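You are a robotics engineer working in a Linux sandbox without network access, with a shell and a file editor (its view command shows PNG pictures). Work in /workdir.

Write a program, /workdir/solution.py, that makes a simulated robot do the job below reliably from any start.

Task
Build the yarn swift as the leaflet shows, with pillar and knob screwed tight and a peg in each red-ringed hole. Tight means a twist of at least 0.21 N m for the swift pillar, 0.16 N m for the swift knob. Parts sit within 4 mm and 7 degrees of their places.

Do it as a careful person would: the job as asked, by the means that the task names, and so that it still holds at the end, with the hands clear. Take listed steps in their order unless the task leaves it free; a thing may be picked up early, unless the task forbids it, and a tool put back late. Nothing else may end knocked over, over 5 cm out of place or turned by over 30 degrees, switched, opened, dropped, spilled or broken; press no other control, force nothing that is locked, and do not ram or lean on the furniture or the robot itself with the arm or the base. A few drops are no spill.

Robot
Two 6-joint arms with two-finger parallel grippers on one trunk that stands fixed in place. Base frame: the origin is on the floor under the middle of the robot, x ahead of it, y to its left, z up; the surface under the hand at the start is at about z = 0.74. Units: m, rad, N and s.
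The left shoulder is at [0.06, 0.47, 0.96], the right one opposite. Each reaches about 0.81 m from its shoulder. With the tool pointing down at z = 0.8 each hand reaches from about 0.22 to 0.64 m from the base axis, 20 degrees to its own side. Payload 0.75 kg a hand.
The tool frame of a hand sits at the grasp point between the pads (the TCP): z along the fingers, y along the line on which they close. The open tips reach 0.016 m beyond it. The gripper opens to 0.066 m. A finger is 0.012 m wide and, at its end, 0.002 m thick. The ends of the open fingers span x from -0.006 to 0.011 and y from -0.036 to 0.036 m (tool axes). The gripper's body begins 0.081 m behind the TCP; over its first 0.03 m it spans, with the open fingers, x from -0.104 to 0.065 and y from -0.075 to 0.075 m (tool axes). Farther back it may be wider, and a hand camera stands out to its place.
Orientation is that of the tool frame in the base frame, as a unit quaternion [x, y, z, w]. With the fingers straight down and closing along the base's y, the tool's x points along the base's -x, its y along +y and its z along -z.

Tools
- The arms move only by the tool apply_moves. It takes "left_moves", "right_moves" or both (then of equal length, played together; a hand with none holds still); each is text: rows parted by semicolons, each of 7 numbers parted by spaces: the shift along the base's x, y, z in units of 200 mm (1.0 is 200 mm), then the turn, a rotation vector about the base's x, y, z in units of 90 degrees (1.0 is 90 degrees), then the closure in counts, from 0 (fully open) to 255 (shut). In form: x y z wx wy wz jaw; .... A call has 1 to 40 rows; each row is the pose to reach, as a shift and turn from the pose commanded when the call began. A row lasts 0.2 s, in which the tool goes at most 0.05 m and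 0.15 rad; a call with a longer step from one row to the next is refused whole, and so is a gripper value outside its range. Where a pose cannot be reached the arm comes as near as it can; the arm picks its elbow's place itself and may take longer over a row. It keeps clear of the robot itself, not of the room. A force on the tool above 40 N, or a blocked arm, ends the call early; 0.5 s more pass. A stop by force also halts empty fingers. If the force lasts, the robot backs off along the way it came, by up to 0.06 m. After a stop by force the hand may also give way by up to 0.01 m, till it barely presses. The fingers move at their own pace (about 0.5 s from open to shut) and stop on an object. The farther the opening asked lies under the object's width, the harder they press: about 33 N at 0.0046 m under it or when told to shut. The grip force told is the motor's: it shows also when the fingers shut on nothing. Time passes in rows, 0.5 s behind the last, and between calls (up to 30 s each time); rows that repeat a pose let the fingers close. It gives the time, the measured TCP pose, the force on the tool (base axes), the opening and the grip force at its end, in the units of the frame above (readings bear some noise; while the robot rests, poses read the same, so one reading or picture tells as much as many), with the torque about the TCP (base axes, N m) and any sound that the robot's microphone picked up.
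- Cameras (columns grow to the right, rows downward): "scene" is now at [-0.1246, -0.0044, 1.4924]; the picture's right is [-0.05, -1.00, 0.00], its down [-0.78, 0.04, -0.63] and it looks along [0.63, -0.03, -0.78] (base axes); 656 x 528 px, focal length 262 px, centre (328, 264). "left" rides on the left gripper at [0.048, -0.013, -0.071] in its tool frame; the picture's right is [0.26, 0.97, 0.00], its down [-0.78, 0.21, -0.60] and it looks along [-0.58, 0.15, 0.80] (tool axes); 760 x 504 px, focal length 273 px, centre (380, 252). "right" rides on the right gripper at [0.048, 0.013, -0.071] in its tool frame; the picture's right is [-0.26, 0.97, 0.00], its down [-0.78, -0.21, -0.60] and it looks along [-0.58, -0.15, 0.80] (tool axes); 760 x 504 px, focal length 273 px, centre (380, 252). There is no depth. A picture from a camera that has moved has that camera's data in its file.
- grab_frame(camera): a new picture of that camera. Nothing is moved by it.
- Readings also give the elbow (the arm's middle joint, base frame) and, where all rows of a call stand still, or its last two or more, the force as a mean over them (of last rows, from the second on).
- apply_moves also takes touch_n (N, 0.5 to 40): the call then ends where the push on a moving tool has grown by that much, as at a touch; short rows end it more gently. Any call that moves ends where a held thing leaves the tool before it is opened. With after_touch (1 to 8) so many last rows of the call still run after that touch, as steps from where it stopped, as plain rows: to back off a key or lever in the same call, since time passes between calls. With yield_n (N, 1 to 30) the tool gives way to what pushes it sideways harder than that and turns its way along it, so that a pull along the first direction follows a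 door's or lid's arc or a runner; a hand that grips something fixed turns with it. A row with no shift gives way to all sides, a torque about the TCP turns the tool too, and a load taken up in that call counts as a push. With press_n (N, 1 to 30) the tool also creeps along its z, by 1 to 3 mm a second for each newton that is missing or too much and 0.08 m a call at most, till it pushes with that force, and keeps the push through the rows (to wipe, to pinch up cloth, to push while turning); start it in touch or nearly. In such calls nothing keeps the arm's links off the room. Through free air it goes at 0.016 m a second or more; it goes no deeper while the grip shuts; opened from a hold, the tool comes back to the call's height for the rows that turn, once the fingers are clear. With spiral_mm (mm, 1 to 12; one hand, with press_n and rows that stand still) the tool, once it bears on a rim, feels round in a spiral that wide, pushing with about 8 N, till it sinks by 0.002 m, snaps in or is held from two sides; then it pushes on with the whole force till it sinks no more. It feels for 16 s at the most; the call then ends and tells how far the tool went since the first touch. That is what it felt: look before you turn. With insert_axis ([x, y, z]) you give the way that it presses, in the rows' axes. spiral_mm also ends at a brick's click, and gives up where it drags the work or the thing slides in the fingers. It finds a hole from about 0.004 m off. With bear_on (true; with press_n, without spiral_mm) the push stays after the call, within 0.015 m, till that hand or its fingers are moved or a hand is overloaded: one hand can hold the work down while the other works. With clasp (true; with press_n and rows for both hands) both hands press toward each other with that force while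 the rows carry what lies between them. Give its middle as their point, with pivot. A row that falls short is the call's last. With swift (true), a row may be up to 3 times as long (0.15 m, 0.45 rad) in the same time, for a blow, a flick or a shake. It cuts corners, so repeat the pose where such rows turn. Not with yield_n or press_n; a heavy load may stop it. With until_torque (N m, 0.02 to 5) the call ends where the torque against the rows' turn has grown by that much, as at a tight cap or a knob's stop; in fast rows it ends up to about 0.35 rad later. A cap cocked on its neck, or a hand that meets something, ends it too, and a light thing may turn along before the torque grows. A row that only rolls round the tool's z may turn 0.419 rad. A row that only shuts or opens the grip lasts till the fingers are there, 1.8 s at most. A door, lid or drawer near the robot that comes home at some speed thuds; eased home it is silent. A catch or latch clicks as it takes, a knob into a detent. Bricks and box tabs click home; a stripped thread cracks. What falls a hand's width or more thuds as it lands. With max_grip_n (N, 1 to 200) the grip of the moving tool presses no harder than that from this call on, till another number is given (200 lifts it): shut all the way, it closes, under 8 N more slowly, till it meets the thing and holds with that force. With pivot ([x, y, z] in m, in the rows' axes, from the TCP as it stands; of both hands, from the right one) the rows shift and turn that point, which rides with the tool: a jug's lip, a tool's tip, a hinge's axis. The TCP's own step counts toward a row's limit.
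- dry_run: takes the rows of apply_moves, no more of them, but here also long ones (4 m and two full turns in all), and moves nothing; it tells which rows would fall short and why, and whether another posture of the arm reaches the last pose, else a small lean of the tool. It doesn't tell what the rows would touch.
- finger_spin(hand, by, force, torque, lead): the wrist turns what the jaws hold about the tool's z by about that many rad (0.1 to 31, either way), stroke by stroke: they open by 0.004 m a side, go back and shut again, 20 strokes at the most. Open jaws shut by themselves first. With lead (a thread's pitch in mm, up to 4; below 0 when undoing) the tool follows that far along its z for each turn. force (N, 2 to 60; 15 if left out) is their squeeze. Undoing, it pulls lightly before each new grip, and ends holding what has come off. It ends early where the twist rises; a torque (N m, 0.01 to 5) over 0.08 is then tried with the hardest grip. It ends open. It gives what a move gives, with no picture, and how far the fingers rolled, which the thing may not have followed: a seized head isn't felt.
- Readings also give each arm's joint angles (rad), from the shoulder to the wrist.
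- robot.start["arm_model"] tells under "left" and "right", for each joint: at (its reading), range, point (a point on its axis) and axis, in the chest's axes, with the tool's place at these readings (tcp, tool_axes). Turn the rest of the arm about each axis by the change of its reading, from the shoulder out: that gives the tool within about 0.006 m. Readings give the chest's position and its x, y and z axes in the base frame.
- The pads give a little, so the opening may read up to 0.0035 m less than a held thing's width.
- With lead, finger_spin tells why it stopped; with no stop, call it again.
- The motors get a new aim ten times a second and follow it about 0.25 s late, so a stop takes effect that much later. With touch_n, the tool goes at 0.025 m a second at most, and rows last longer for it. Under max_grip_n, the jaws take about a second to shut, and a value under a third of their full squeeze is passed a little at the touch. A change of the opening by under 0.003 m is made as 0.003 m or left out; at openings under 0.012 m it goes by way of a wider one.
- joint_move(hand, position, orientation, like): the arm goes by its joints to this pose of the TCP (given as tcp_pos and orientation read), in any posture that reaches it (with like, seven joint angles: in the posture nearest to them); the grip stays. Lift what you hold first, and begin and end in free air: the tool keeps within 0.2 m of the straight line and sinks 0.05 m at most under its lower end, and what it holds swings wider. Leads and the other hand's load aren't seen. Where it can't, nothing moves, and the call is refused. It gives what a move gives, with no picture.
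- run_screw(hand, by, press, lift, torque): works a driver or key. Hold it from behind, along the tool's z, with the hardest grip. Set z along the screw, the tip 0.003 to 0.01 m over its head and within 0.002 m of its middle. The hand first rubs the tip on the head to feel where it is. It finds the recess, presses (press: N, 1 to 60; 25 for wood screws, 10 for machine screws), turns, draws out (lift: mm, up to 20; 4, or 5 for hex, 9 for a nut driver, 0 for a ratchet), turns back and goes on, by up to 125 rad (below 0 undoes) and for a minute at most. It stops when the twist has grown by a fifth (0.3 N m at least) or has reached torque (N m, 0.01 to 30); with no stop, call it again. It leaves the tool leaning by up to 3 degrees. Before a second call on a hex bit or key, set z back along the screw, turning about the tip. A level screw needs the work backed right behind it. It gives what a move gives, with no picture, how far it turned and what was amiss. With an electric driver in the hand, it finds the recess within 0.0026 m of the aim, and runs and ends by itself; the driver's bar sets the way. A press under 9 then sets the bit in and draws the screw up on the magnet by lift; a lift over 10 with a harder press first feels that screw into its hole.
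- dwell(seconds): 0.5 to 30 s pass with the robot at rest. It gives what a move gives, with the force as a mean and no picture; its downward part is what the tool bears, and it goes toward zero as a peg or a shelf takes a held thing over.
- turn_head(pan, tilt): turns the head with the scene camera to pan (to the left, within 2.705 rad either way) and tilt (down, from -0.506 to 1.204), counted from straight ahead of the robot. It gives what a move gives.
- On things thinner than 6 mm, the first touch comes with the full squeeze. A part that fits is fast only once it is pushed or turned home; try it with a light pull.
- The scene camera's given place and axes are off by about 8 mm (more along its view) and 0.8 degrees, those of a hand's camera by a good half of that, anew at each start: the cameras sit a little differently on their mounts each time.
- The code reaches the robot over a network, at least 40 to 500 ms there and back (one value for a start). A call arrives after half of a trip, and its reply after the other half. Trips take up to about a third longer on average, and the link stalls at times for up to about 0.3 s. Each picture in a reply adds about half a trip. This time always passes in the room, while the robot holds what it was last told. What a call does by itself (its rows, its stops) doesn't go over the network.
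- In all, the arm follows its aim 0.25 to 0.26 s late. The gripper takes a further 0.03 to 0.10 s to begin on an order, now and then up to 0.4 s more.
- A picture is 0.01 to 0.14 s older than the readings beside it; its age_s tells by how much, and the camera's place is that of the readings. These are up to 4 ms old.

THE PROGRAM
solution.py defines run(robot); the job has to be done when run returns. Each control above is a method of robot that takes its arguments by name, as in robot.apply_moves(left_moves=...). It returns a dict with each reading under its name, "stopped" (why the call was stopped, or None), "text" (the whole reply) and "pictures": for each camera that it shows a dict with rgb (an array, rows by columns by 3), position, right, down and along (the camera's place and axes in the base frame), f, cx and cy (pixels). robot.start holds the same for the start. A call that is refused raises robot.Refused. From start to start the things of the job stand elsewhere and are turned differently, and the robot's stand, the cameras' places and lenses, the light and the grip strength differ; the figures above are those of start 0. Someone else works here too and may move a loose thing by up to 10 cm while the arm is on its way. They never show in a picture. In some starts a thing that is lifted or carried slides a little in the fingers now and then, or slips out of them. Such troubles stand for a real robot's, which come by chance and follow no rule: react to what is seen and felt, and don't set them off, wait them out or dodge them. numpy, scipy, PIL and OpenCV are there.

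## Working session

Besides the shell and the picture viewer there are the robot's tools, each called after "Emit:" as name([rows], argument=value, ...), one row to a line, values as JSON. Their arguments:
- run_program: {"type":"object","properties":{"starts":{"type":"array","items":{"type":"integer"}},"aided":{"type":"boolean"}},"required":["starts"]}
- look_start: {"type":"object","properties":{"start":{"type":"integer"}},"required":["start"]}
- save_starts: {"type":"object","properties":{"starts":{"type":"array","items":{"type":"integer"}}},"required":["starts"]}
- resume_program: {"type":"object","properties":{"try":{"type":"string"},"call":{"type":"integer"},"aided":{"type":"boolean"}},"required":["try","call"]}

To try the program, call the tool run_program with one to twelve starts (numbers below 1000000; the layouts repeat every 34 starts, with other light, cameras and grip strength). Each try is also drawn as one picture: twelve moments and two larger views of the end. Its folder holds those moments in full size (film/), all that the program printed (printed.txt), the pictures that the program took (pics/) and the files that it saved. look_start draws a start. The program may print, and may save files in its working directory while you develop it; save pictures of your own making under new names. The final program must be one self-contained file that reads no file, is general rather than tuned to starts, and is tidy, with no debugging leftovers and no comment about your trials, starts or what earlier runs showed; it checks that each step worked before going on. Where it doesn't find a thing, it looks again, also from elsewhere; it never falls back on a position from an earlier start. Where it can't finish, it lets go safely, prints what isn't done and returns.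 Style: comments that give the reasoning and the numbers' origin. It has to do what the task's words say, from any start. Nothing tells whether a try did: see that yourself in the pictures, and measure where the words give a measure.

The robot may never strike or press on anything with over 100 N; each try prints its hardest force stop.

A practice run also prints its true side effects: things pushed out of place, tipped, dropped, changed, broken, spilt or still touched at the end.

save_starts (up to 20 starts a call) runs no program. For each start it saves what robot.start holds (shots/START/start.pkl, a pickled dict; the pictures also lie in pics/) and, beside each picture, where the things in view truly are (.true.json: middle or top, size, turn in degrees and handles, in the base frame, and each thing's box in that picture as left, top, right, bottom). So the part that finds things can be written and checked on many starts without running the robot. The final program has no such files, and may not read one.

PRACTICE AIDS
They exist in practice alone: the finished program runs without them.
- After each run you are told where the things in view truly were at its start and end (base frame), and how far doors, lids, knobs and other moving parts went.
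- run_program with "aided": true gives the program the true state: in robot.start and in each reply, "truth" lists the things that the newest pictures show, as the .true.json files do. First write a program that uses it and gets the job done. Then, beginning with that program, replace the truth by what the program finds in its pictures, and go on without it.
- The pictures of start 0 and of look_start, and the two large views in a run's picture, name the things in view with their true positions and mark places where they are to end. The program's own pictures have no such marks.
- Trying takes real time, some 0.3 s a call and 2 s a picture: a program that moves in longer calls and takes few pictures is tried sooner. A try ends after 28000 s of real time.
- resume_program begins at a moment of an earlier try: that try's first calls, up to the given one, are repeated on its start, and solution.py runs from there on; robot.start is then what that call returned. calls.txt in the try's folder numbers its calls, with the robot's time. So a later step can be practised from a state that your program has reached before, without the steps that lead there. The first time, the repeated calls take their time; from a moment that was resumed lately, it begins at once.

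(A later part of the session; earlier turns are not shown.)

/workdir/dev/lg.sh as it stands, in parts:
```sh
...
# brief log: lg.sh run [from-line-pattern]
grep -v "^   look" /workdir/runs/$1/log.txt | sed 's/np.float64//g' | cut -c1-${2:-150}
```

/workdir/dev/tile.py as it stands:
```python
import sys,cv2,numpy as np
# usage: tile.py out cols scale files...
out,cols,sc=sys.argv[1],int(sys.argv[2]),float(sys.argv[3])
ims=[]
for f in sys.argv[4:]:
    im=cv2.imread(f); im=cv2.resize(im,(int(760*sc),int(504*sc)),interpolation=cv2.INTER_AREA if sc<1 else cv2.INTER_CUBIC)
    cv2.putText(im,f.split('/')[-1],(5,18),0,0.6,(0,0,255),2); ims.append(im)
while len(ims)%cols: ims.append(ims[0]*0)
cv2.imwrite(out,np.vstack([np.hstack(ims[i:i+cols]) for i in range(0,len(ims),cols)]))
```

View /workdir/runs/039_start77/film.png

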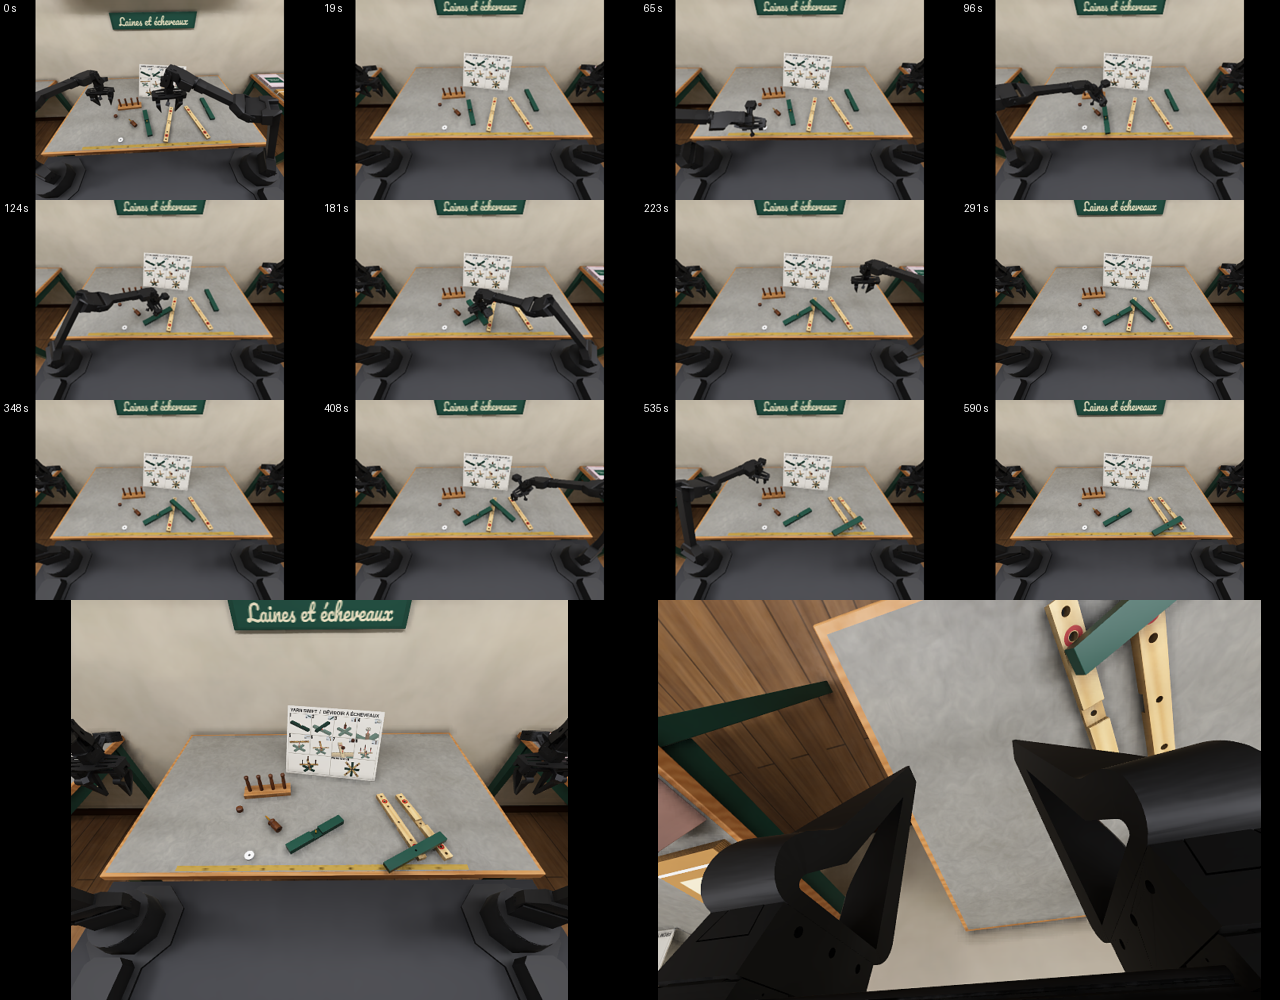

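```bash
cd /workdir; sed 's/np.float64//g' runs/039_start77/log.txt | cut -c1-260 | head -70; ls runs/039_start77/ov | head -30
```

```text
   look 5 H ?leaflet 100/98/83 z1.5 d23.0 | ?foot 100/94/97 z0.5 d4.5 | ?cross 99/95/100 z0.6 d5.4 | ?lower 97/95/80 z2.9 d40.7 | ?upper 94/92/89 z0.7 d5.1 | ?block 94/92/95 z1.1 d7.2 | ?pillar 98/92/71 z0.7 d3.1 | ?knob 100/94/99 z0.2 d1.3 | ?ring 82/77/99 z0
>> find #5 t=7 studded foot
   look 9 l foot 86/76/98 z3.8 d41.7 | lower 93/89/79 z2.9 d3.6 | block 98/97/98 z2.8 d10.3 | pillar 90/86/96 z1.4 d2.4 | **p2 100/12/93 z1.0 d0.8 | p3 100/86/97 z1.4 d0.8 | p4 100/91/94 z0.6 d0.5
>> find #9 t=15 cross foot
   look 14 r cross 97/107/99 z4.6 d34.2 | upper 95/91/65 z2.3 d5.6
>> find #14 t=22 lower arm
   look 17 r **lower 53/16/83 z2.7 d11.6 | ?lower 93/96/95 z4.2 d30.4 | **upper 85/0/99 z4.7 d19.0 | **foot 92/93/97 z5.9 d24.3 | **foot 94/99/99 z5.2 d24.2
>> find #17 t=26 upper arm
   look 20 r upper 100/97/64 z3.4 d6.3 | **lower 61/14/83 z3.5 d11.5 | cross 100/109/100 z2.0 d1.5
>> find #20 t=31 peg block
   look 24 l **block 88/86/98 z7.8 d23.4 | ?block 90/88/98 z2.5 d10.0 | **foot 92/106/99 z5.5 d16.6 | foot 96/106/99 z4.9 d18.8 | p4 100/94/96 z1.6 d0.6 | p3 95/93/95 z1.0 d0.4 | p2 100/98/95 z1.3 d0.5
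>> find #24 t=37 pillar
   look 27 l pillar 81/71/93 z2.2 d2.5 | ?pillar 86/77/96 z1.7 d6.3 | **foot 84/67/99 z6.2 d8.9 | foot 85/68/99 z3.8 d8.9 | block 98/97/98 z4.7 d6.9 | p3 100/65/99 z1.9 d1.1 | p2 100/88/99 z0.8 d0.4 | p1 100/95/99 z0.5 d0.2 | **knob 83/79/96 z7.2 d23.6 | **kno
>> find #27 t=41 knob
   look 30 l **knob 95/90/99 z5.0 d20.3 | ?knob 100/97/99 z0.9 d1.6 | foot 90/99/99 z3.1 d4.3 | block 97/97/98 z1.7 d1.1 | pillar 81/72/89 z2.5 d1.4 | p4 100/96/98 z1.8 d0.9 | p3 100/97/97 z0.7 d0.3 | p2 100/98/96 z0.2 d0.2 | p1 82/88/98 z0.4 d0.2
>> find #30 t=46 bearing ring
   look 33 l **ring 92/91/70 z5.3 d17.6 | ?ring 92/91/70 z0.6 d1.9 | foot 96/105/98 z2.7 d5.1 | **pillar 50/57/90 z2.4 d1.7
   site [0.39 0.02] 31 foot studded foot at [431.8  72.3 737.5] yaw -168.6 tilt 0.7
>> clasp #33 t=51 left studded foot grip(lean 0 at [34.  0. 22.])
   look 37 l **foot 0/15/0 z0.4 d0.6 | block 98/98/98 z2.5 d4.4 | pillar 82/70/84 z1.1 d0.9 | p1 100/95/99 z0.9 d0.4 | p2 100/97/95 z1.3 d0.6 | p3 100/92/83 z1.3 d0.8 | **foot 0/17/24 z2.2 d10.9
Trouble: the left camera does not show the studded foot where it should be.
>> free_hands #37 t=69 
   look 42 H leaflet 100/98/82 z1.4 d3.7 | **foot 0/34/0 z0.1 d0.1 | cross 98/110/99 z0.9 d1.6 | lower 93/88/88 z3.1 d11.9 | upper 90/82/99 z0.7 d0.7 | block 95/94/97 z2.9 d4.4 | pillar 93/84/75 z1.2 d2.0 | knob 91/77/98 z0.9 d1.3 | ring 81/76/99 z0.8 d1.9
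>> find #42 t=78 studded foot
   look 45 l **foot 0/15/11 z2.5 d5.1 | ?foot 83/55/99 z1.4 d12.0 | block 100/99/99 z0.6 d0.7 | pillar 89/86/89 z1.4 d0.9 | **p2 94/43/98 z1.6 d0.8 | p3 100/90/97 z1.8 d1.0 | p4 91/78/93 z1.4 d0.7
   site [0.39 0.02] 120 foot studded foot at [369.5 108.7 740. ] yaw 9.9 tilt 0.0
>> clasp #45 t=82 left studded foot grip(lean 0 at [-30.   0.  22.])
   look 48 l foot 96/103/99 z2.7 d2.2 | block 92/96/99 z1.0 d0.6 | pillar 89/86/98 z1.3 d0.6 | p1 100/56/99 z0.5 d0.2 | p2 100/84/99 z0.5 d0.2 | p3 100/92/98 z0.2 d0.1 | p4 100/94/96 z0.1 d0.1 | ring 74/72/66 z3.1 d2.2
   look 50 l foot 97/110/99 z1.3 d0.5 | block 92/94/97 z0.5 d0.2 | pillar 86/83/96 z0.4 d0.1 | **p1 100/46/98 z0.2 d0.1 | p2 100/77/98 z0.3 d0.2 | p3 100/85/95 z0.3 d0.1 | p4 100/89/97 z0.2 d0.1 | ring 81/77/64 z1.4 d0.5
   shut 35.4 miss [ 1.1 -0.6  0.9 -1.2 -2.2 -2.2]
   look 54 l foot 91/80/99 z0.8 d0.8 | block 87/92/81 z0.5 d0.4 | pillar 89/82/97 z0.3 d0.1 | p1 100/60/99 z0.3 d0.2 | p2 100/86/99 z0.3 d0.1 | p3 100/92/99 z0.1 d0.1 | ring 84/80/66 z1.0 d0.3
>> put_down #54 t=107 left T[389.  18. 740.] z[0. 0. 1.]
   look 57 l foot 93/95/99 z0.5 d0.1 | block 93/92/96 z0.6 d0.9 | **pillar 61/46/90 z0.9 d0.5
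   look 62 l **foot 62/61/99 z8.1 d7.1 | block 96/94/84 z0.4 d0.3 | pillar 76/65/90 z1.0 d0.4 | **foot 54/68/99 z3.3 d1.9
Trouble: the left camera does not show the studded foot where it should be.
>> free_hands #62 t=124 
   look 68 H leaflet 100/98/82 z1.3 d2.8 | foot 86/80/95 z2.0 d5.3 | cross 99/110/99 z0.9 d1.4 | upper 87/65/99 z0.3 d0.2 | block 98/96/98 z1.1 d1.4 | pillar 95/83/75 z0.6 d0.8 | knob 100/92/99 z0.2 d0.3 | ring 78/69/99 z0.5 d1.0
>> find #68 t=134 studded foot
   look 72 l foot 64/62/93 z2.6 d2.6 | **?foot 65/49/93 z2.4 d7.3 | pillar 89/81/98 z1.6 d1.6 | ring 82/72/65 z1.4 d1.0
   site [0.39 0.02] -57 foot studded foot at [393.3  19.8 740. ] yaw -57.5 tilt 0.2
>> clasp #72 t=140 right cross foot grip(lean 0 at [34.  0. 22.])
   look 77 r cross 99/113/99 z2.1 d5.4
   look 79 r cross 99/113/99 z2.1 d1.1
   shut 35.4 miss [ 0.1  1.4  1.   7.2 -0.2  0.6]
   look 85 r cross 98/106/99 z0.7 d0.7
>> insert #85 t=170 right seat(studded foot [394.  20. 740.])
   look 87 r cross 92/92/98 z1.0 d0.3 | **foot 57/71/99 z5.5 d9.4 | **foot 61/68/98 z2.1 d9.6
Trouble: the right camera does not show the studded foot where it should be.
>> free_hands #87 t=179 
>> put_away #90 t=185 right
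>> put_down #90 t=185 right T[ 443. -172.  740.] z[0. 0. 1.]
   look 92 r cross 99/108/99 z0.5 d0.1 | **foot 31/40/79 z2.9 d5.6
   look 97 r **cross 44/47/99 z3.9 d4.9 | **foot 44/33/64 z1.4 d2.8 | **cross 71/64/99 z9.6 d9.9
Trouble: the right camera does not show the cross foot where it should be.
>> free_hands #97 t=203 
   look 102 H leaflet 100/98/83 z1.1 d2.2 | foot 80/74/96 z1.2 d1.4 | cross 89/83/99 z1.4 d3.3 | lower 79/54/93 z0.3 d0.5 | block 98/96/98 z0.9 d1.1 | pillar 93/89/76 z0.5 d0.5 | knob 100/92/99 z0.1 d0.3 | ring 78/72/98 z0.2 d0.2
>> find #102 t=211 studded foot
   look 106 l foot 65/64/93 z2.3 d2.4 | ?foot 66/53/93 z2.4 d9.3 | **cross 53/66/99 z3.2 d3.2 | pillar 86/81/99 z1.5 d0.9 | ring 86/80/63 z1.3 d0.7
>> find #106 t=217 cross foot
   look 112 r **cross 52/66/98 z3.9 d4.2 | **?cross 54/55/99 z3.3 d6.1 | upper 97/96/87 z1.7 d3.9 | **lower 0/0/1 z0.1 d0.1 | **foot 56/55/93 z3.7 d7.3
   look 118 l **?cross 44/44/98 z1.3 d5.6 | **foot 34/21/88 z1.0 d1.8 | lower 96/90/93 z1.0 d2.7
   look 121 H ?cross 90/72/99 z0.3 d2.8
   look 124 r **cross 55/63/92 z7.9 d9.4 | **?cross 51/19/90 z3.8 d22.1 | upper 100/57/99 z1.7 d2.4 | **foot 51/39/72 z2.8 d2.5
   look 129 l **?cross 43/41/97 z1.8 d12.2 | **foot 34/18/92 z1.1 d1.7 | lower 95/91/85 z0.4 d0.8
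   look 134 r **?cross 39/14/100 z1.3 d6.5 | upper 100/96/97 z0.6 d0.7 | **foot 41/54/80 z7.1 d8.4
   look 139 l **?cross 13/11/76 z2.5 d11.1 | **lower 90/0/55 z0.5 d0.8 | upper 100/90/98 z1.5 d3.3 | **foot 17/30/59 z2.5 d2.2
   look 144 r ?cross 71/63/99 z3.0 d14.0 | **lower 100/0/99 z1.8 d2.1 | **upper 85/36/99 z1.6 d1.3
>> clasp #144 t=278 right cross foot grip(lean 0 at [-30.   0.  22.])
   look 147 r **lower 0/0/0 z0.7 d1.0 | upper 100/94/99 z1.2 d1.5 | **cross 60/70/99 z7.1 d8.5 | **foot 0/41/7 z0.6 d1.3 | **cross 54/62/99 z3.9 d9.0
Trouble: the right camera does not show the cross foot where it should be.
005.jpg
009.jpg
014.jpg
017.jpg
020.jpg
024.jpg
027.jpg
030.jpg
033.jpg
037.jpg
042.jpg
045.jpg
048.jpg
050.jpg
054.jpg
057.jpg
062.jpg
068.jpg
072.jpg
077.jpg
079.jpg
085.jpg
087.jpg
092.jpg
097.jpg
102.jpg
106.jpg
112.jpg
118.jpg
121.jpg
```

```bash
cd /workdir; cat src/30_vision.py
```

```text
# ---------------------------------------------------------------- pictures

def camera_pose(picture):
    T = pose(picture["position"])
    T[:3, :3] = Rotation.from_matrix(np.c_[picture["right"], picture["down"], picture["along"]]).as_matrix()
    return T


def read(image, pixels):
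    pixels = pixels.astype(np.float32)
    return cv2.remap(image, pixels[..., 0], pixels[..., 1], cv2.INTER_LINEAR, borderMode=cv2.BORDER_REPLICATE)


class View:
    """A picture, and for each paint a map of how well each pixel's colour agrees with it."""

    def __init__(self, picture):
        self.focal, self.middle = picture["f"], np.array([picture["cx"], picture["cy"]]) - 0.5
        self.size = np.array(picture["rgb"].shape[1::-1])
        image = cv2.GaussianBlur(picture["rgb"].astype(np.float32), (0, 0), 0.6) + 4
        # The grey table sets the white balance and the exposure; its middle is taken if enough of that is in view.
        some = image[::4, ::4].reshape(-1, 3)
        usable = (some.mean(1) > 45) & (some.max(1) < 250)
        ground = self.ground(camera_pose(picture), np.mgrid[:self.size[0]:4, :self.size[1]:4].T.reshape(-1, 2), TABLE)
        middle = usable & (abs(ground[:, :2] - (0.55, 0)) < (0.3, 0.6)).all(1)
        some = some[middle if middle.sum() > 1000 else usable]
        tints, tint = np.log(some[:, ::2] / some[:, 1:2]), np.zeros(2)
        for width in (0.3, 0.2, 0.1, 0.06):
            grey = np.argsort(norm(tints - tint, axis=1))[:max(200, np.sum(norm(tints - tint, axis=1) < width))]
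            tint = np.median(tints[grey], 0)
        self.image = image / (np.exp([tint[0], 0, tint[1]]) * np.median(some[grey, 1])).astype(np.float32)
        red, blue = (np.log(self.image[..., k] / self.image[..., 1]) for k in (0, 2))
        light = self.image.mean(2)
        self.grey = (np.hypot(red, blue) < 0.13) & (light > 0.6)
        around = cv2.resize(np.where(self.grey, light, 1).clip(0, 2.5) * 100, None, fx=0.125, fy=0.125).astype(np.uint8)
        around = cv2.resize(cv2.medianBlur(around, 25), tuple(self.size.tolist())) / np.float32(100)
        self.paints = [ramp(red, -0.05, -0.2),
                       ramp(blue, -0.12, -0.25) * ramp(red, 0.35, 0.25) * ramp(red + blue, -0.42, -0.3) * ramp(light, 0.3, 0.45),
                       ramp(red, 0.13, 0.28) * ramp(red + blue, -0.17, 0.0) * ramp(light, 0.95, 0.65),
                       ramp(red + blue, -0.15, -0.35),
                       ramp(np.hypot(red, blue), 0.2, 0.1) * ramp(light / around, 1.05, 1.25),
                       ramp(red, 0.1, 0.2) * ramp(blue, -0.15, -0.28) * ramp(light, 0.15, 0.3),
                       ramp(light, 0.45, 0.3) * ramp(np.hypot(red, blue), 0.35, 0.2)]

    def project(self, points):
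        return points[..., :2] / np.maximum(points[..., 2:], MM) * self.focal + self.middle

    def ground(self, camera, pixels, height):
        """Where the pixels' rays come down to this height; far away for those that do not."""
        rays = np.c_[(pixels - self.middle) / self.focal, np.ones(len(pixels))] @ camera[:3, :3].T
        return camera[:3, 3] + rays * (height - camera[2, 3]) / np.minimum(rays[:, 2:], -1e-3)

    def shows(self, points, border=4):
        pixels = self.project(points)
        return (points[..., 2] > 0.02) & ((pixels > border) & (pixels < self.size - 1 - border)).all(-1)

    def paint(self, paints, pixels, maps=None):
        """Row by row, the agreement of the pixels with that row's paint."""
        values = np.zeros(pixels.shape[:2], np.float32)
        for paint in np.unique(paints):
            values[paints == paint] = read((maps or self.paints)[paint], pixels[paints == paint])
        return values


class Outline:
    """Points along those edges of a shape that the camera sees, with T the shape's pose in the camera's axes."""

    def __init__(self, view, shape, T, others, most=260):
        eye = inv(T)[:3, 3]
        sight = eye - shape.edges[:, :3]
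        left, right = (np.sum(shape.edges[:, k:k + 3] * sight, 1) > 0 for k in (6, 9))
        seen = (left != right) | left & (shape.edges[:, 12] != SMOOTH)
        edges = shape.edges[seen]
        along = edges[:, 3:6] - edges[:, :3]
        pixels = norm(along, axis=1) * view.focal / norm(sight[seen] - along / 2, axis=1)
        ends = np.cumsum(pixels * np.where(edges[:, 12] == MARK, 1.5, 1))
        gap = max(min(2, ends[-1] / 40), ends[-1] / 3 / most)
        spots = np.arange(gap / 2, ends[-1], gap)
        index = np.searchsorted(ends, spots)
        edges, along = edges[index], along[index]
        points = edges[:, 3:6] - along * ((ends[index] - spots) / np.diff(ends, prepend=0)[index])[:, None]
        facing = np.einsum("nkj,nj->nk", edges[:, 6:12].reshape(-1, 2, 3), unit(eye - points))
        # The green paint is glossy. A side seen at under 13 degrees mirrors the table, so its upper edge is the rim.
        faces = np.sum(facing > 0.22 * (edges[:, 13:] == GREEN), 1)
        # A crease too near the rim would be drawn onto the rim's edge, so 15 mm of either face have to span 4 pixels.
        wide = facing.min(1) * 0.015 * view.focal / norm(eye - points, axis=1) > 4 * (edges[:, 12] == CREASE)
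        rim = faces == 1
        keep = np.flatnonzero((rim | (faces == 2) & wide) & view.shows(moved(T, points)))
        keep = unhidden = keep[~shape.hides(points[keep], eye, -0.25 * MM)]
        for other, place, margin in others:
            here = moved(T, points[keep])
            near = norm(np.cross(unit(here), moved(place, other.centre)), axis=1) < other.radius + margin
            if near.any():
                back = inv(place)
                keep = np.delete(keep, np.flatnonzero(near)[other.hides(moved(back, here[near]), back[:3, 3], margin)])
        self.exposed = len(keep) / (len(unhidden) + 1)
        keep = keep[::1 + len(keep) // (2 * most)]
        self.points, self.rim, self.paints = points[keep], rim[keep], edges[keep, 13].astype(int)
        self.plain = np.where(self.rim | (edges[keep, 12] == MARK), 1, 0.2)  # creases are often too faint to see
        here = moved(T, self.points)
        self.pixels = view.project(here)
        # How each pixel moves with a twist of the shape.
        slope = (np.eye(3)[:2] - here[:, :2, None] / here[:, 2, None, None] * Z) * view.focal / here[:, 2, None, None]
        slope = slope @ T[:3, :3]
        self.flow = np.concatenate([slope, np.cross(self.points[:, None], slope)], 2)
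        self.normals = unit(np.einsum("nij,nj->ni", slope, along[keep])[:, ::-1] * [1, -1])
        outward = np.einsum("nij,nj,ni->n", slope, edges[keep, 6:9] + edges[keep, 9:12], self.normals)
        self.normals *= np.where(self.rim & (outward < 0), -1, 1)[:, None]
        self.across = np.einsum("ni,nij->nj", self.normals, self.flow)

    def doubt(self, covariance):
        """How far, in pixels, the outline may lie from where it is drawn (one standard deviation)."""
        return np.sqrt(np.percentile(np.sum(self.across @ covariance * self.across, 1), 90))

    def importance(self, covariance):
        """A weight for each point: a bar's short end tells what its long sides cannot."""
        rows = self.across * np.sqrt(self.plain)[:, None]
        leverage = np.sum(rows @ inv(rows.T @ rows + 10 * inv(covariance)) * rows, 1)
        return np.clip(leverage / leverage.mean(), 0, 6) + 0.4 * self.rim


def rough_match(view, outline, covariance, seed):
    """The likely twist that has the shape's paint inside its rim and not outside, by narrowing random trials."""
    shares = np.cumsum(outline.importance(covariance) * outline.rim)
    rim = np.searchsorted(shares, (np.arange(80) + 0.5) / 80 * shares[-1])
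    random, root = np.random.default_rng(seed), np.linalg.cholesky(covariance)
    trials = random.normal(size=(1500, 6)) * 1.3
    for width in np.geomspace(np.clip(outline.doubt(covariance) / 4, 1.5, 5), 1.5, 4):
        maps = {paint: cv2.GaussianBlur(view.paints[paint], (0, 0), width * 0.7) for paint in set(outline.paints)}
        pixels = outline.pixels[rim, None] + np.einsum("nij,kj->nki", outline.flow[rim], trials @ root.T, optimize=True)
        inner, outer = (view.paint(outline.paints[rim], pixels + side * width * outline.normals[rim, None], maps)
                        for side in (-1, 1))
        best = trials[np.argsort(0.004 * np.sum(trials ** 2, 1) - (inner - 0.8 * outer).mean(0))[:12]]
        trials = np.repeat(best, 60, 0) + random.normal(size=(720, 6)) * min(0.5, width / outline.doubt(covariance))
        trials[::60] = best
    return root @ best[0]


def find_edges(view, outline, reach):
    """For each point of the outline: how far along its normal the picture's edge lies, and how surely."""
    steps = np.arange(-reach - 2.5, reach + 2.6, 0.5)
    pixels = outline.pixels[:, None] + steps[:, None] * outline.normals[:, None]
    colours, paint = read(view.image, pixels), view.paint(outline.paints, pixels)
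    steps, inner, outer = steps[5:-5], paint[:, :-10], paint[:, 10:]
    contrast = norm(colours[:, 6:-4] - colours[:, 4:-6], axis=2)
    peak = np.zeros(contrast.shape, bool)
    peak[:, 1:-1] = (contrast[:, 1:-1] >= contrast[:, :-2]) & (contrast[:, 1:-1] > contrast[:, 2:])
    doubt = 0.1 if reach > 4 else 0.5  # close by, the edge's place counts for more than its colours
    fitting = np.where(outline.rim[:, None], (doubt + inner) * (1 + doubt - outer) / (1 + doubt) ** 2,
                       (doubt + np.maximum(inner, outer)) / (1 + doubt))
    strength = contrast ** 2 / (contrast ** 2 + 0.06 ** 2)  # the table's mottle stays under 0.03
    score = peak * (contrast > 0.035) * strength * fitting * np.exp(-0.5 * (steps / reach) ** 2)
    rows, best = np.arange(len(score)), np.clip(score.argmax(1), 1, len(steps) - 2)
    before, top, after = (contrast[rows, best + k] for k in (-1, 0, 1))
    offset = steps[best] + np.clip(0.25 * (before - after) / np.minimum(before - 2 * top + after, -1e-9), -0.5, 0.5)
    weight = strength[rows, best] * np.sqrt(fitting[rows, best]) * (score[rows, best] > 0.03)
    return offset, weight, np.where(outline.rim, inner[rows, best], np.maximum(inner, outer)[rows, best])


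@dataclass
class Match:
    T: np.ndarray  # the shape's pose in the camera's axes
    information: np.ndarray  # what the picture tells about a twist of it
    support: float  # share of the outline that lies on an edge of the picture
    fixed: np.ndarray  # the same among those edges that fix the shape along its x, and along its y
    colour: float  # share that has the right paint beside it
    surprise: float  # distance from the expected pose, in standard deviations
    exposed: float  # share that nothing else hides

    def convincing(self):
        """True matches have about 0.75 to 1 for support, false ones under 0.55."""
        return self.support > 0.62 and self.fixed.min() > 0.5 and self.surprise < 5

    def merit(self):
        return 0.7 * self.support + 0.3 * self.fixed.min() + 0.2 * (self.colour - 0.8) - 0.004 * self.surprise ** 2


def fit_edges(view, shape, T, reaches, expected, covariance, others):
    """Draws the shape from the pose T onto the picture's edges, seeking them ever less far away."""
    stiffness = inv(covariance)
    for reach in reaches:
        outline = Outline(view, shape, T, others)
        if outline.rim.sum() < 12:
            return None
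        offset, weight, colour = find_edges(view, outline, reach)
        weight = weight * (outline.rim | (reach < 5))
        drift, twist = twist_of(inv(expected) @ T), np.zeros(6)
        for scale in np.geomspace(reach / 2, max(0.4, reach / 6), 5):
            # Neighbouring points err alike, so each counts as if good to a pixel only.
            trust = weight / (1 + ((offset - outline.across @ twist) / scale) ** 2) / np.clip(scale, 1, 2) ** 2
            information = outline.across.T @ (outline.across * trust[:, None])
            twist = np.linalg.solve(information + stiffness, outline.across.T @ (trust * offset) - stiffness @ drift)
        T = T @ nudge(twist)
    near = max(0.9, 0.3 * MM * view.focal / norm(moved(T, outline.points.mean(0))))
    on_edge = (weight > 0) & (abs(offset - outline.across @ twist) < near)
    share, drift = outline.importance(covariance), twist_of(inv(expected) @ T)
    fixing = unit(outline.across[:, :3])[:, :2] ** 2 * outline.plain[:, None]
    return Match(T, information, np.average(on_edge, weights=share), on_edge @ fixing / (fixing.sum(0) + 0.5),
                 np.average(colour, weights=share), np.sqrt(drift @ stiffness @ drift), outline.exposed)


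def match_shape(view, shape, expected, covariance, others):
    """The best of a few fits of the shape to the picture. None if too little of it is in view."""
    outline = Outline(view, shape, expected, others)
    if outline.rim.sum() < 12:
        return None
    doubt, matches = outline.doubt(covariance), []
    for attempt in range(4 if doubt > 2.5 else 2):
        reach = np.clip(doubt * (1, 3)[attempt % 2] + 2, 3, (6, 20)[attempt % 2])
        reaches = np.r_[np.geomspace(reach, 2, 2 + int(2 * np.log(reach / 2))), 2]
        start = expected @ nudge(rough_match(view, outline, covariance, attempt)) if doubt > 2.5 else expected
        matches += filter(None, [fit_edges(view, shape, start, reaches, expected, covariance, others)])
        if matches and matches[-1].merit() > 0.88:
            break
    return max(matches, key=Match.merit, default=None)


def find_table(view, camera):
    """The table's near, right and left edge, from the largest grey patch at its height and the 15 mm rim around that."""
    grid = np.mgrid[0.15:0.95:0.005, -0.9:0.9:0.005, TABLE:TABLE + 1][..., 0].transpose(1, 2, 0)
    points = moved(inv(camera), grid)
    grey = read(view.grey.astype(np.uint8), view.project(points)) * view.shows(points)
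    labels = cv2.connectedComponents(cv2.morphologyEx(grey, cv2.MORPH_OPEN, np.ones((3, 3))))[1]
    near = np.argmax(np.sum(labels == 1 + np.bincount(labels.ravel())[1:].argmax(), 1) > 20)
    across = grid[0, grey[near:near + 30].mean(0) > 0.5, 1]
    return grid[near, 0, 0] - 0.015, across.min() - 0.015, across.max() + 0.015


def inside(table, points):
    """How far within the table's edges each point is."""
    return np.min([points[..., 0] - table[0], points[..., 1] - table[1], table[2] - points[..., 1]], 0)


def accounted_for(view, camera, others, table):
    """The pixels that show one of the other shapes, the floor around the table, or the picture's border."""
    ground = view.ground(camera, np.mgrid[:view.size[0]:2, :view.size[1]:2].T.reshape(-1, 2), TABLE)
    floor = ((inside(table, ground) < 0) & (ground[:, 0] < 0.9)).reshape((view.size[::-1] + 1) // 2)
    taken = cv2.resize(floor.astype(np.uint8), tuple(view.size.tolist()))
    taken[[0, -1]] = taken[:, [0, -1]] = 1
    for other, place, _ in others:
        for corners in (moved(place, corners) for corners in other.corners):
            if corners[:, 2].min() > 0.01:
                cv2.fillConvexPoly(taken, cv2.convexHull(view.project(corners).round().astype(np.int32)), 1)
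    return cv2.dilate(taken, np.ones((3, 3))) > 0


def seek(view, camera, shape, rests, others, table):
    """Poses on the table in which the shape covers most paint of its colour that is not yet accounted for.

    Gives the best for each way of resting and each quarter turn, if more than half of it agrees."""
    random, taken = np.random.default_rng(0), accounted_for(view, camera, others, table)
    points, paints = shape.samples(random)
    # What may be hidden counts a little against a pose, bare table fully.
    maps = {paint: np.where(taken, np.float32(0.3), view.paints[paint]) for paint in set(paints)}
    back, cell, guesses = inv(camera), 0.005 + shape.radius / 25, []

    def gain(around, trials):
        flat = (around[:, None, 0] + 1j * around[:, None, 1]) * np.exp(1j * trials[:, 2]) + trials[:, 0] + 1j * trials[:, 1]
        pixels = view.project(moved(back, np.stack(np.broadcast_arrays(flat.real, flat.imag, TABLE + around[:, None, 2]), -1)))
        u, v = (pixels - pixels.mean(0)).T
        area = np.sqrt(abs(u.var(1) * v.var(1) - (u * v).mean(1) ** 2))
        return (view.paint(paints, pixels, maps).mean(0) - 0.45) * area * (inside(table, trials) > 0)

    for rest in rests:
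        centre = moved(rest, shape.centre)
        around = moved(rest, points) - centre * [1, 1, 0]
        seeds = view.ground(camera, np.argwhere(maps[shape.paint] > 0.5)[:, ::-1], TABLE + centre[2])
        seeds = np.unique((seeds[inside(table, seeds) > 0, :2] / cell).round(), axis=0) * cell
        for quarter in np.arange(4 if len(seeds) else 0) * np.pi / 2:
            trials = np.vstack([np.c_[seeds, np.full(len(seeds), quarter + yaw)] for yaw in np.arange(0, 90, 9) * DEG])
            trials = random.permutation(trials)[:6000]
            for width in (1, 0.6, 0.35, 0.2):
                best = trials[np.argsort(-gain(around, trials))[:10]]
                trials = np.vstack([best, np.repeat(best, 40, 0) + random.normal(size=(400, 3)) * width * [cell, cell, 0.1]])
            x, y, yaw = best[0]
            guesses.append((gain(around, best[:1])[0], pose((x, y, TABLE), Z * yaw) @ pose(-centre * [1, 1, 0]) @ rest))
    most = max([0] + [value for value, _ in guesses])
    return [T for value, T in guesses if value > 0.4 * most > 0]


def best_cover(view, camera, parts, pivot, reach):
    """The shift along the table, and turn about a point, after which the parts (shapes, poses) cover most of their paints.

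    A cross looks the same after a quarter turn, so the turn is kept within 45 degrees."""
    random = np.random.default_rng(0)
    samples = [(moved(T, points), paints) for shape, T in parts for points, paints in [shape.samples(random, int(900 * shape.radius))]]
    points, paints = (np.concatenate(column) for column in zip(*samples))
    trials, scale = np.zeros((1, 3)), np.array([reach, reach, 0.6])
    for width in (1, 0.4, 0.2, 0.1, 0.05, 0.02):
        trials = np.vstack([trials, random.choice(trials, 3000) + random.normal(size=(3000, 3)) * width * scale])
        trials[:, 2] = wrapped(trials[:, 2], np.pi / 2)
        moves = np.array([pose(pivot + (x, y, 0), Z * yaw) @ pose(-pivot) for x, y, yaw in trials])
        cover = view.paint(paints, view.project(moved(inv(camera) @ moves, points)).swapaxes(0, 1)).mean(0)
        best = np.argsort(-cover)[:30]
        trials = trials[best]
    return moves[best[0]]


def shows_notch(view, shape, T):
    """Whether a bar lies notch up. Along its top the brightness then varies by 12 % or more, else by under 3 %."""
    top = shape.corners[1][:, 2].max()
    points = np.array([[(x, y, top) for x in np.arange(-30, 31) * MM] for y in (-0.009, 0.009)])
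    return np.log(read(view.image, view.project(moved(T, points))).sum(2)).std(1).mean() > 0.07


# ---------------------------------------------------------------- what is believed to be where

class Belief:
    """One Kalman filter over the errors of the joints, of the cameras' mounts and of the things' poses."""

    def __init__(self, size=240):
        self.x, self.P, self.used = np.zeros(size), np.zeros((size, size)), 0

    def reserve(self, sigma):
        index = slice(self.used, self.used + len(sigma))
        self.used += len(sigma)
        self.restart(index, np.diag(np.square(sigma)))
        return index

    def restart(self, index, covariance):
        self.x[index] = self.P[index] = self.P[:, index] = 0
        self.P[index, index] = covariance

    def measure(self, rows, misses, sigma):
        gain = self.P @ rows.T @ inv(rows @ self.P @ rows.T + np.diag(np.square(sigma)))
        self.x += gain @ misses
        self.shrink(gain @ rows @ self.P)

    def shrink(self, amount):
        self.P -= (amount + amount.T) / 2

    def relative(self, frame, base):
        """The frame's pose in the base's axes, and the twist of it that each error causes."""
        T = frame.pose()
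        return inv(base.pose()) @ T, adjoint(inv(T)) @ (frame.twists() - base.twists())

    def expect(self, frame, camera):
        """Where the camera should see the frame; one picture is trusted to 0.15 mm and 0.1 degrees at best."""
        T, rows = self.relative(frame, camera)
        floor = spread(0.1 + 0.6 * norm(T[:3, 3]), 0.1) ** 2
        return T, rows, rows @ self.P @ rows.T + np.diag(floor)

    def absorb(self, frame, camera, match):
        before = self.x.copy()
        for _ in range(3):
            T, rows, covariance = self.expect(frame, camera)
            miss = twist_of(inv(T) @ match.T) + rows @ (self.x - before)
            self.x = before + self.P @ rows.T @ np.linalg.solve(covariance, miss)
        joint = match.information @ inv(np.eye(6) + covariance @ match.information)
        self.shrink(self.P @ rows.T @ joint @ rows @ self.P)


class Room:
    """The base frame, on which every chain of frames ends."""

    def __init__(self, belief):
        self.belief = belief

    def pose(self):
        return np.eye(4)

    def twists(self):
        return np.zeros((6, len(self.belief.x)))


class Frame:
    """A pose that is known only so well and rides on a parent: the room, a hand or another frame."""

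    def __init__(self, parent, local, sigma):
        self.belief, self.parent, self.rest = parent.belief, parent, local
        self.index = self.belief.reserve(sigma)

    def local(self):
        return self.rest @ nudge(self.belief.x[self.index])

    def pose(self):
        return self.parent.pose() @ self.local()

    def twists(self):
        twists = self.parent.twists()
        twists[:, self.index] += adjoint(self.pose())
        return twists

    def covariance(self, sigma, axes):
        back = np.kron(np.eye(2), self.pose()[:3, :3].T @ axes.pose()[:3, :3])
        return back @ np.diag(np.square(sigma)) @ back.T

    def put(self, parent, local, sigma):
        """Forgets what was known. The new doubt is given along the parent's axes."""
        self.parent, self.rest = parent, local
        self.belief.x[self.index] = 0
        self.belief.restart(self.index, self.covariance(sigma, parent))

    def loosen(self, sigma, axes=None):
        self.belief.P[self.index, self.index] += self.covariance(sigma, axes or self.parent)

    def hand_over(self, parent):
        """Lets the frame ride on another parent from where it is now."""
        self.rest, rows = self.belief.relative(self, parent)
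        self.parent = parent
        self.belief.x[self.index] = 0
        self.belief.P[self.index] = rows @ self.belief.P
        self.belief.P[:, self.index] = self.belief.P @ rows.T

    def pin(self, point, direction, value, sigma):
        """Tells the filter how far along one of the parent's directions a point of the frame lies."""
        T, rows = self.belief.relative(self, self.parent)
        own = direction @ T[:3, :3]
        self.belief.measure(np.r_[own, np.cross(point, own)][None] @ rows, [value - direction @ moved(T, point)], [sigma])
```

```bash
cd /workdir; R=runs/039_start77/ov; python3 dev/tile.py dev/t.png 2 1 $R/005.jpg $R/009.jpg $R/014.jpg $R/017.jpg $R/020.jpg $R/042.jpg
```

```text
(no output)
```

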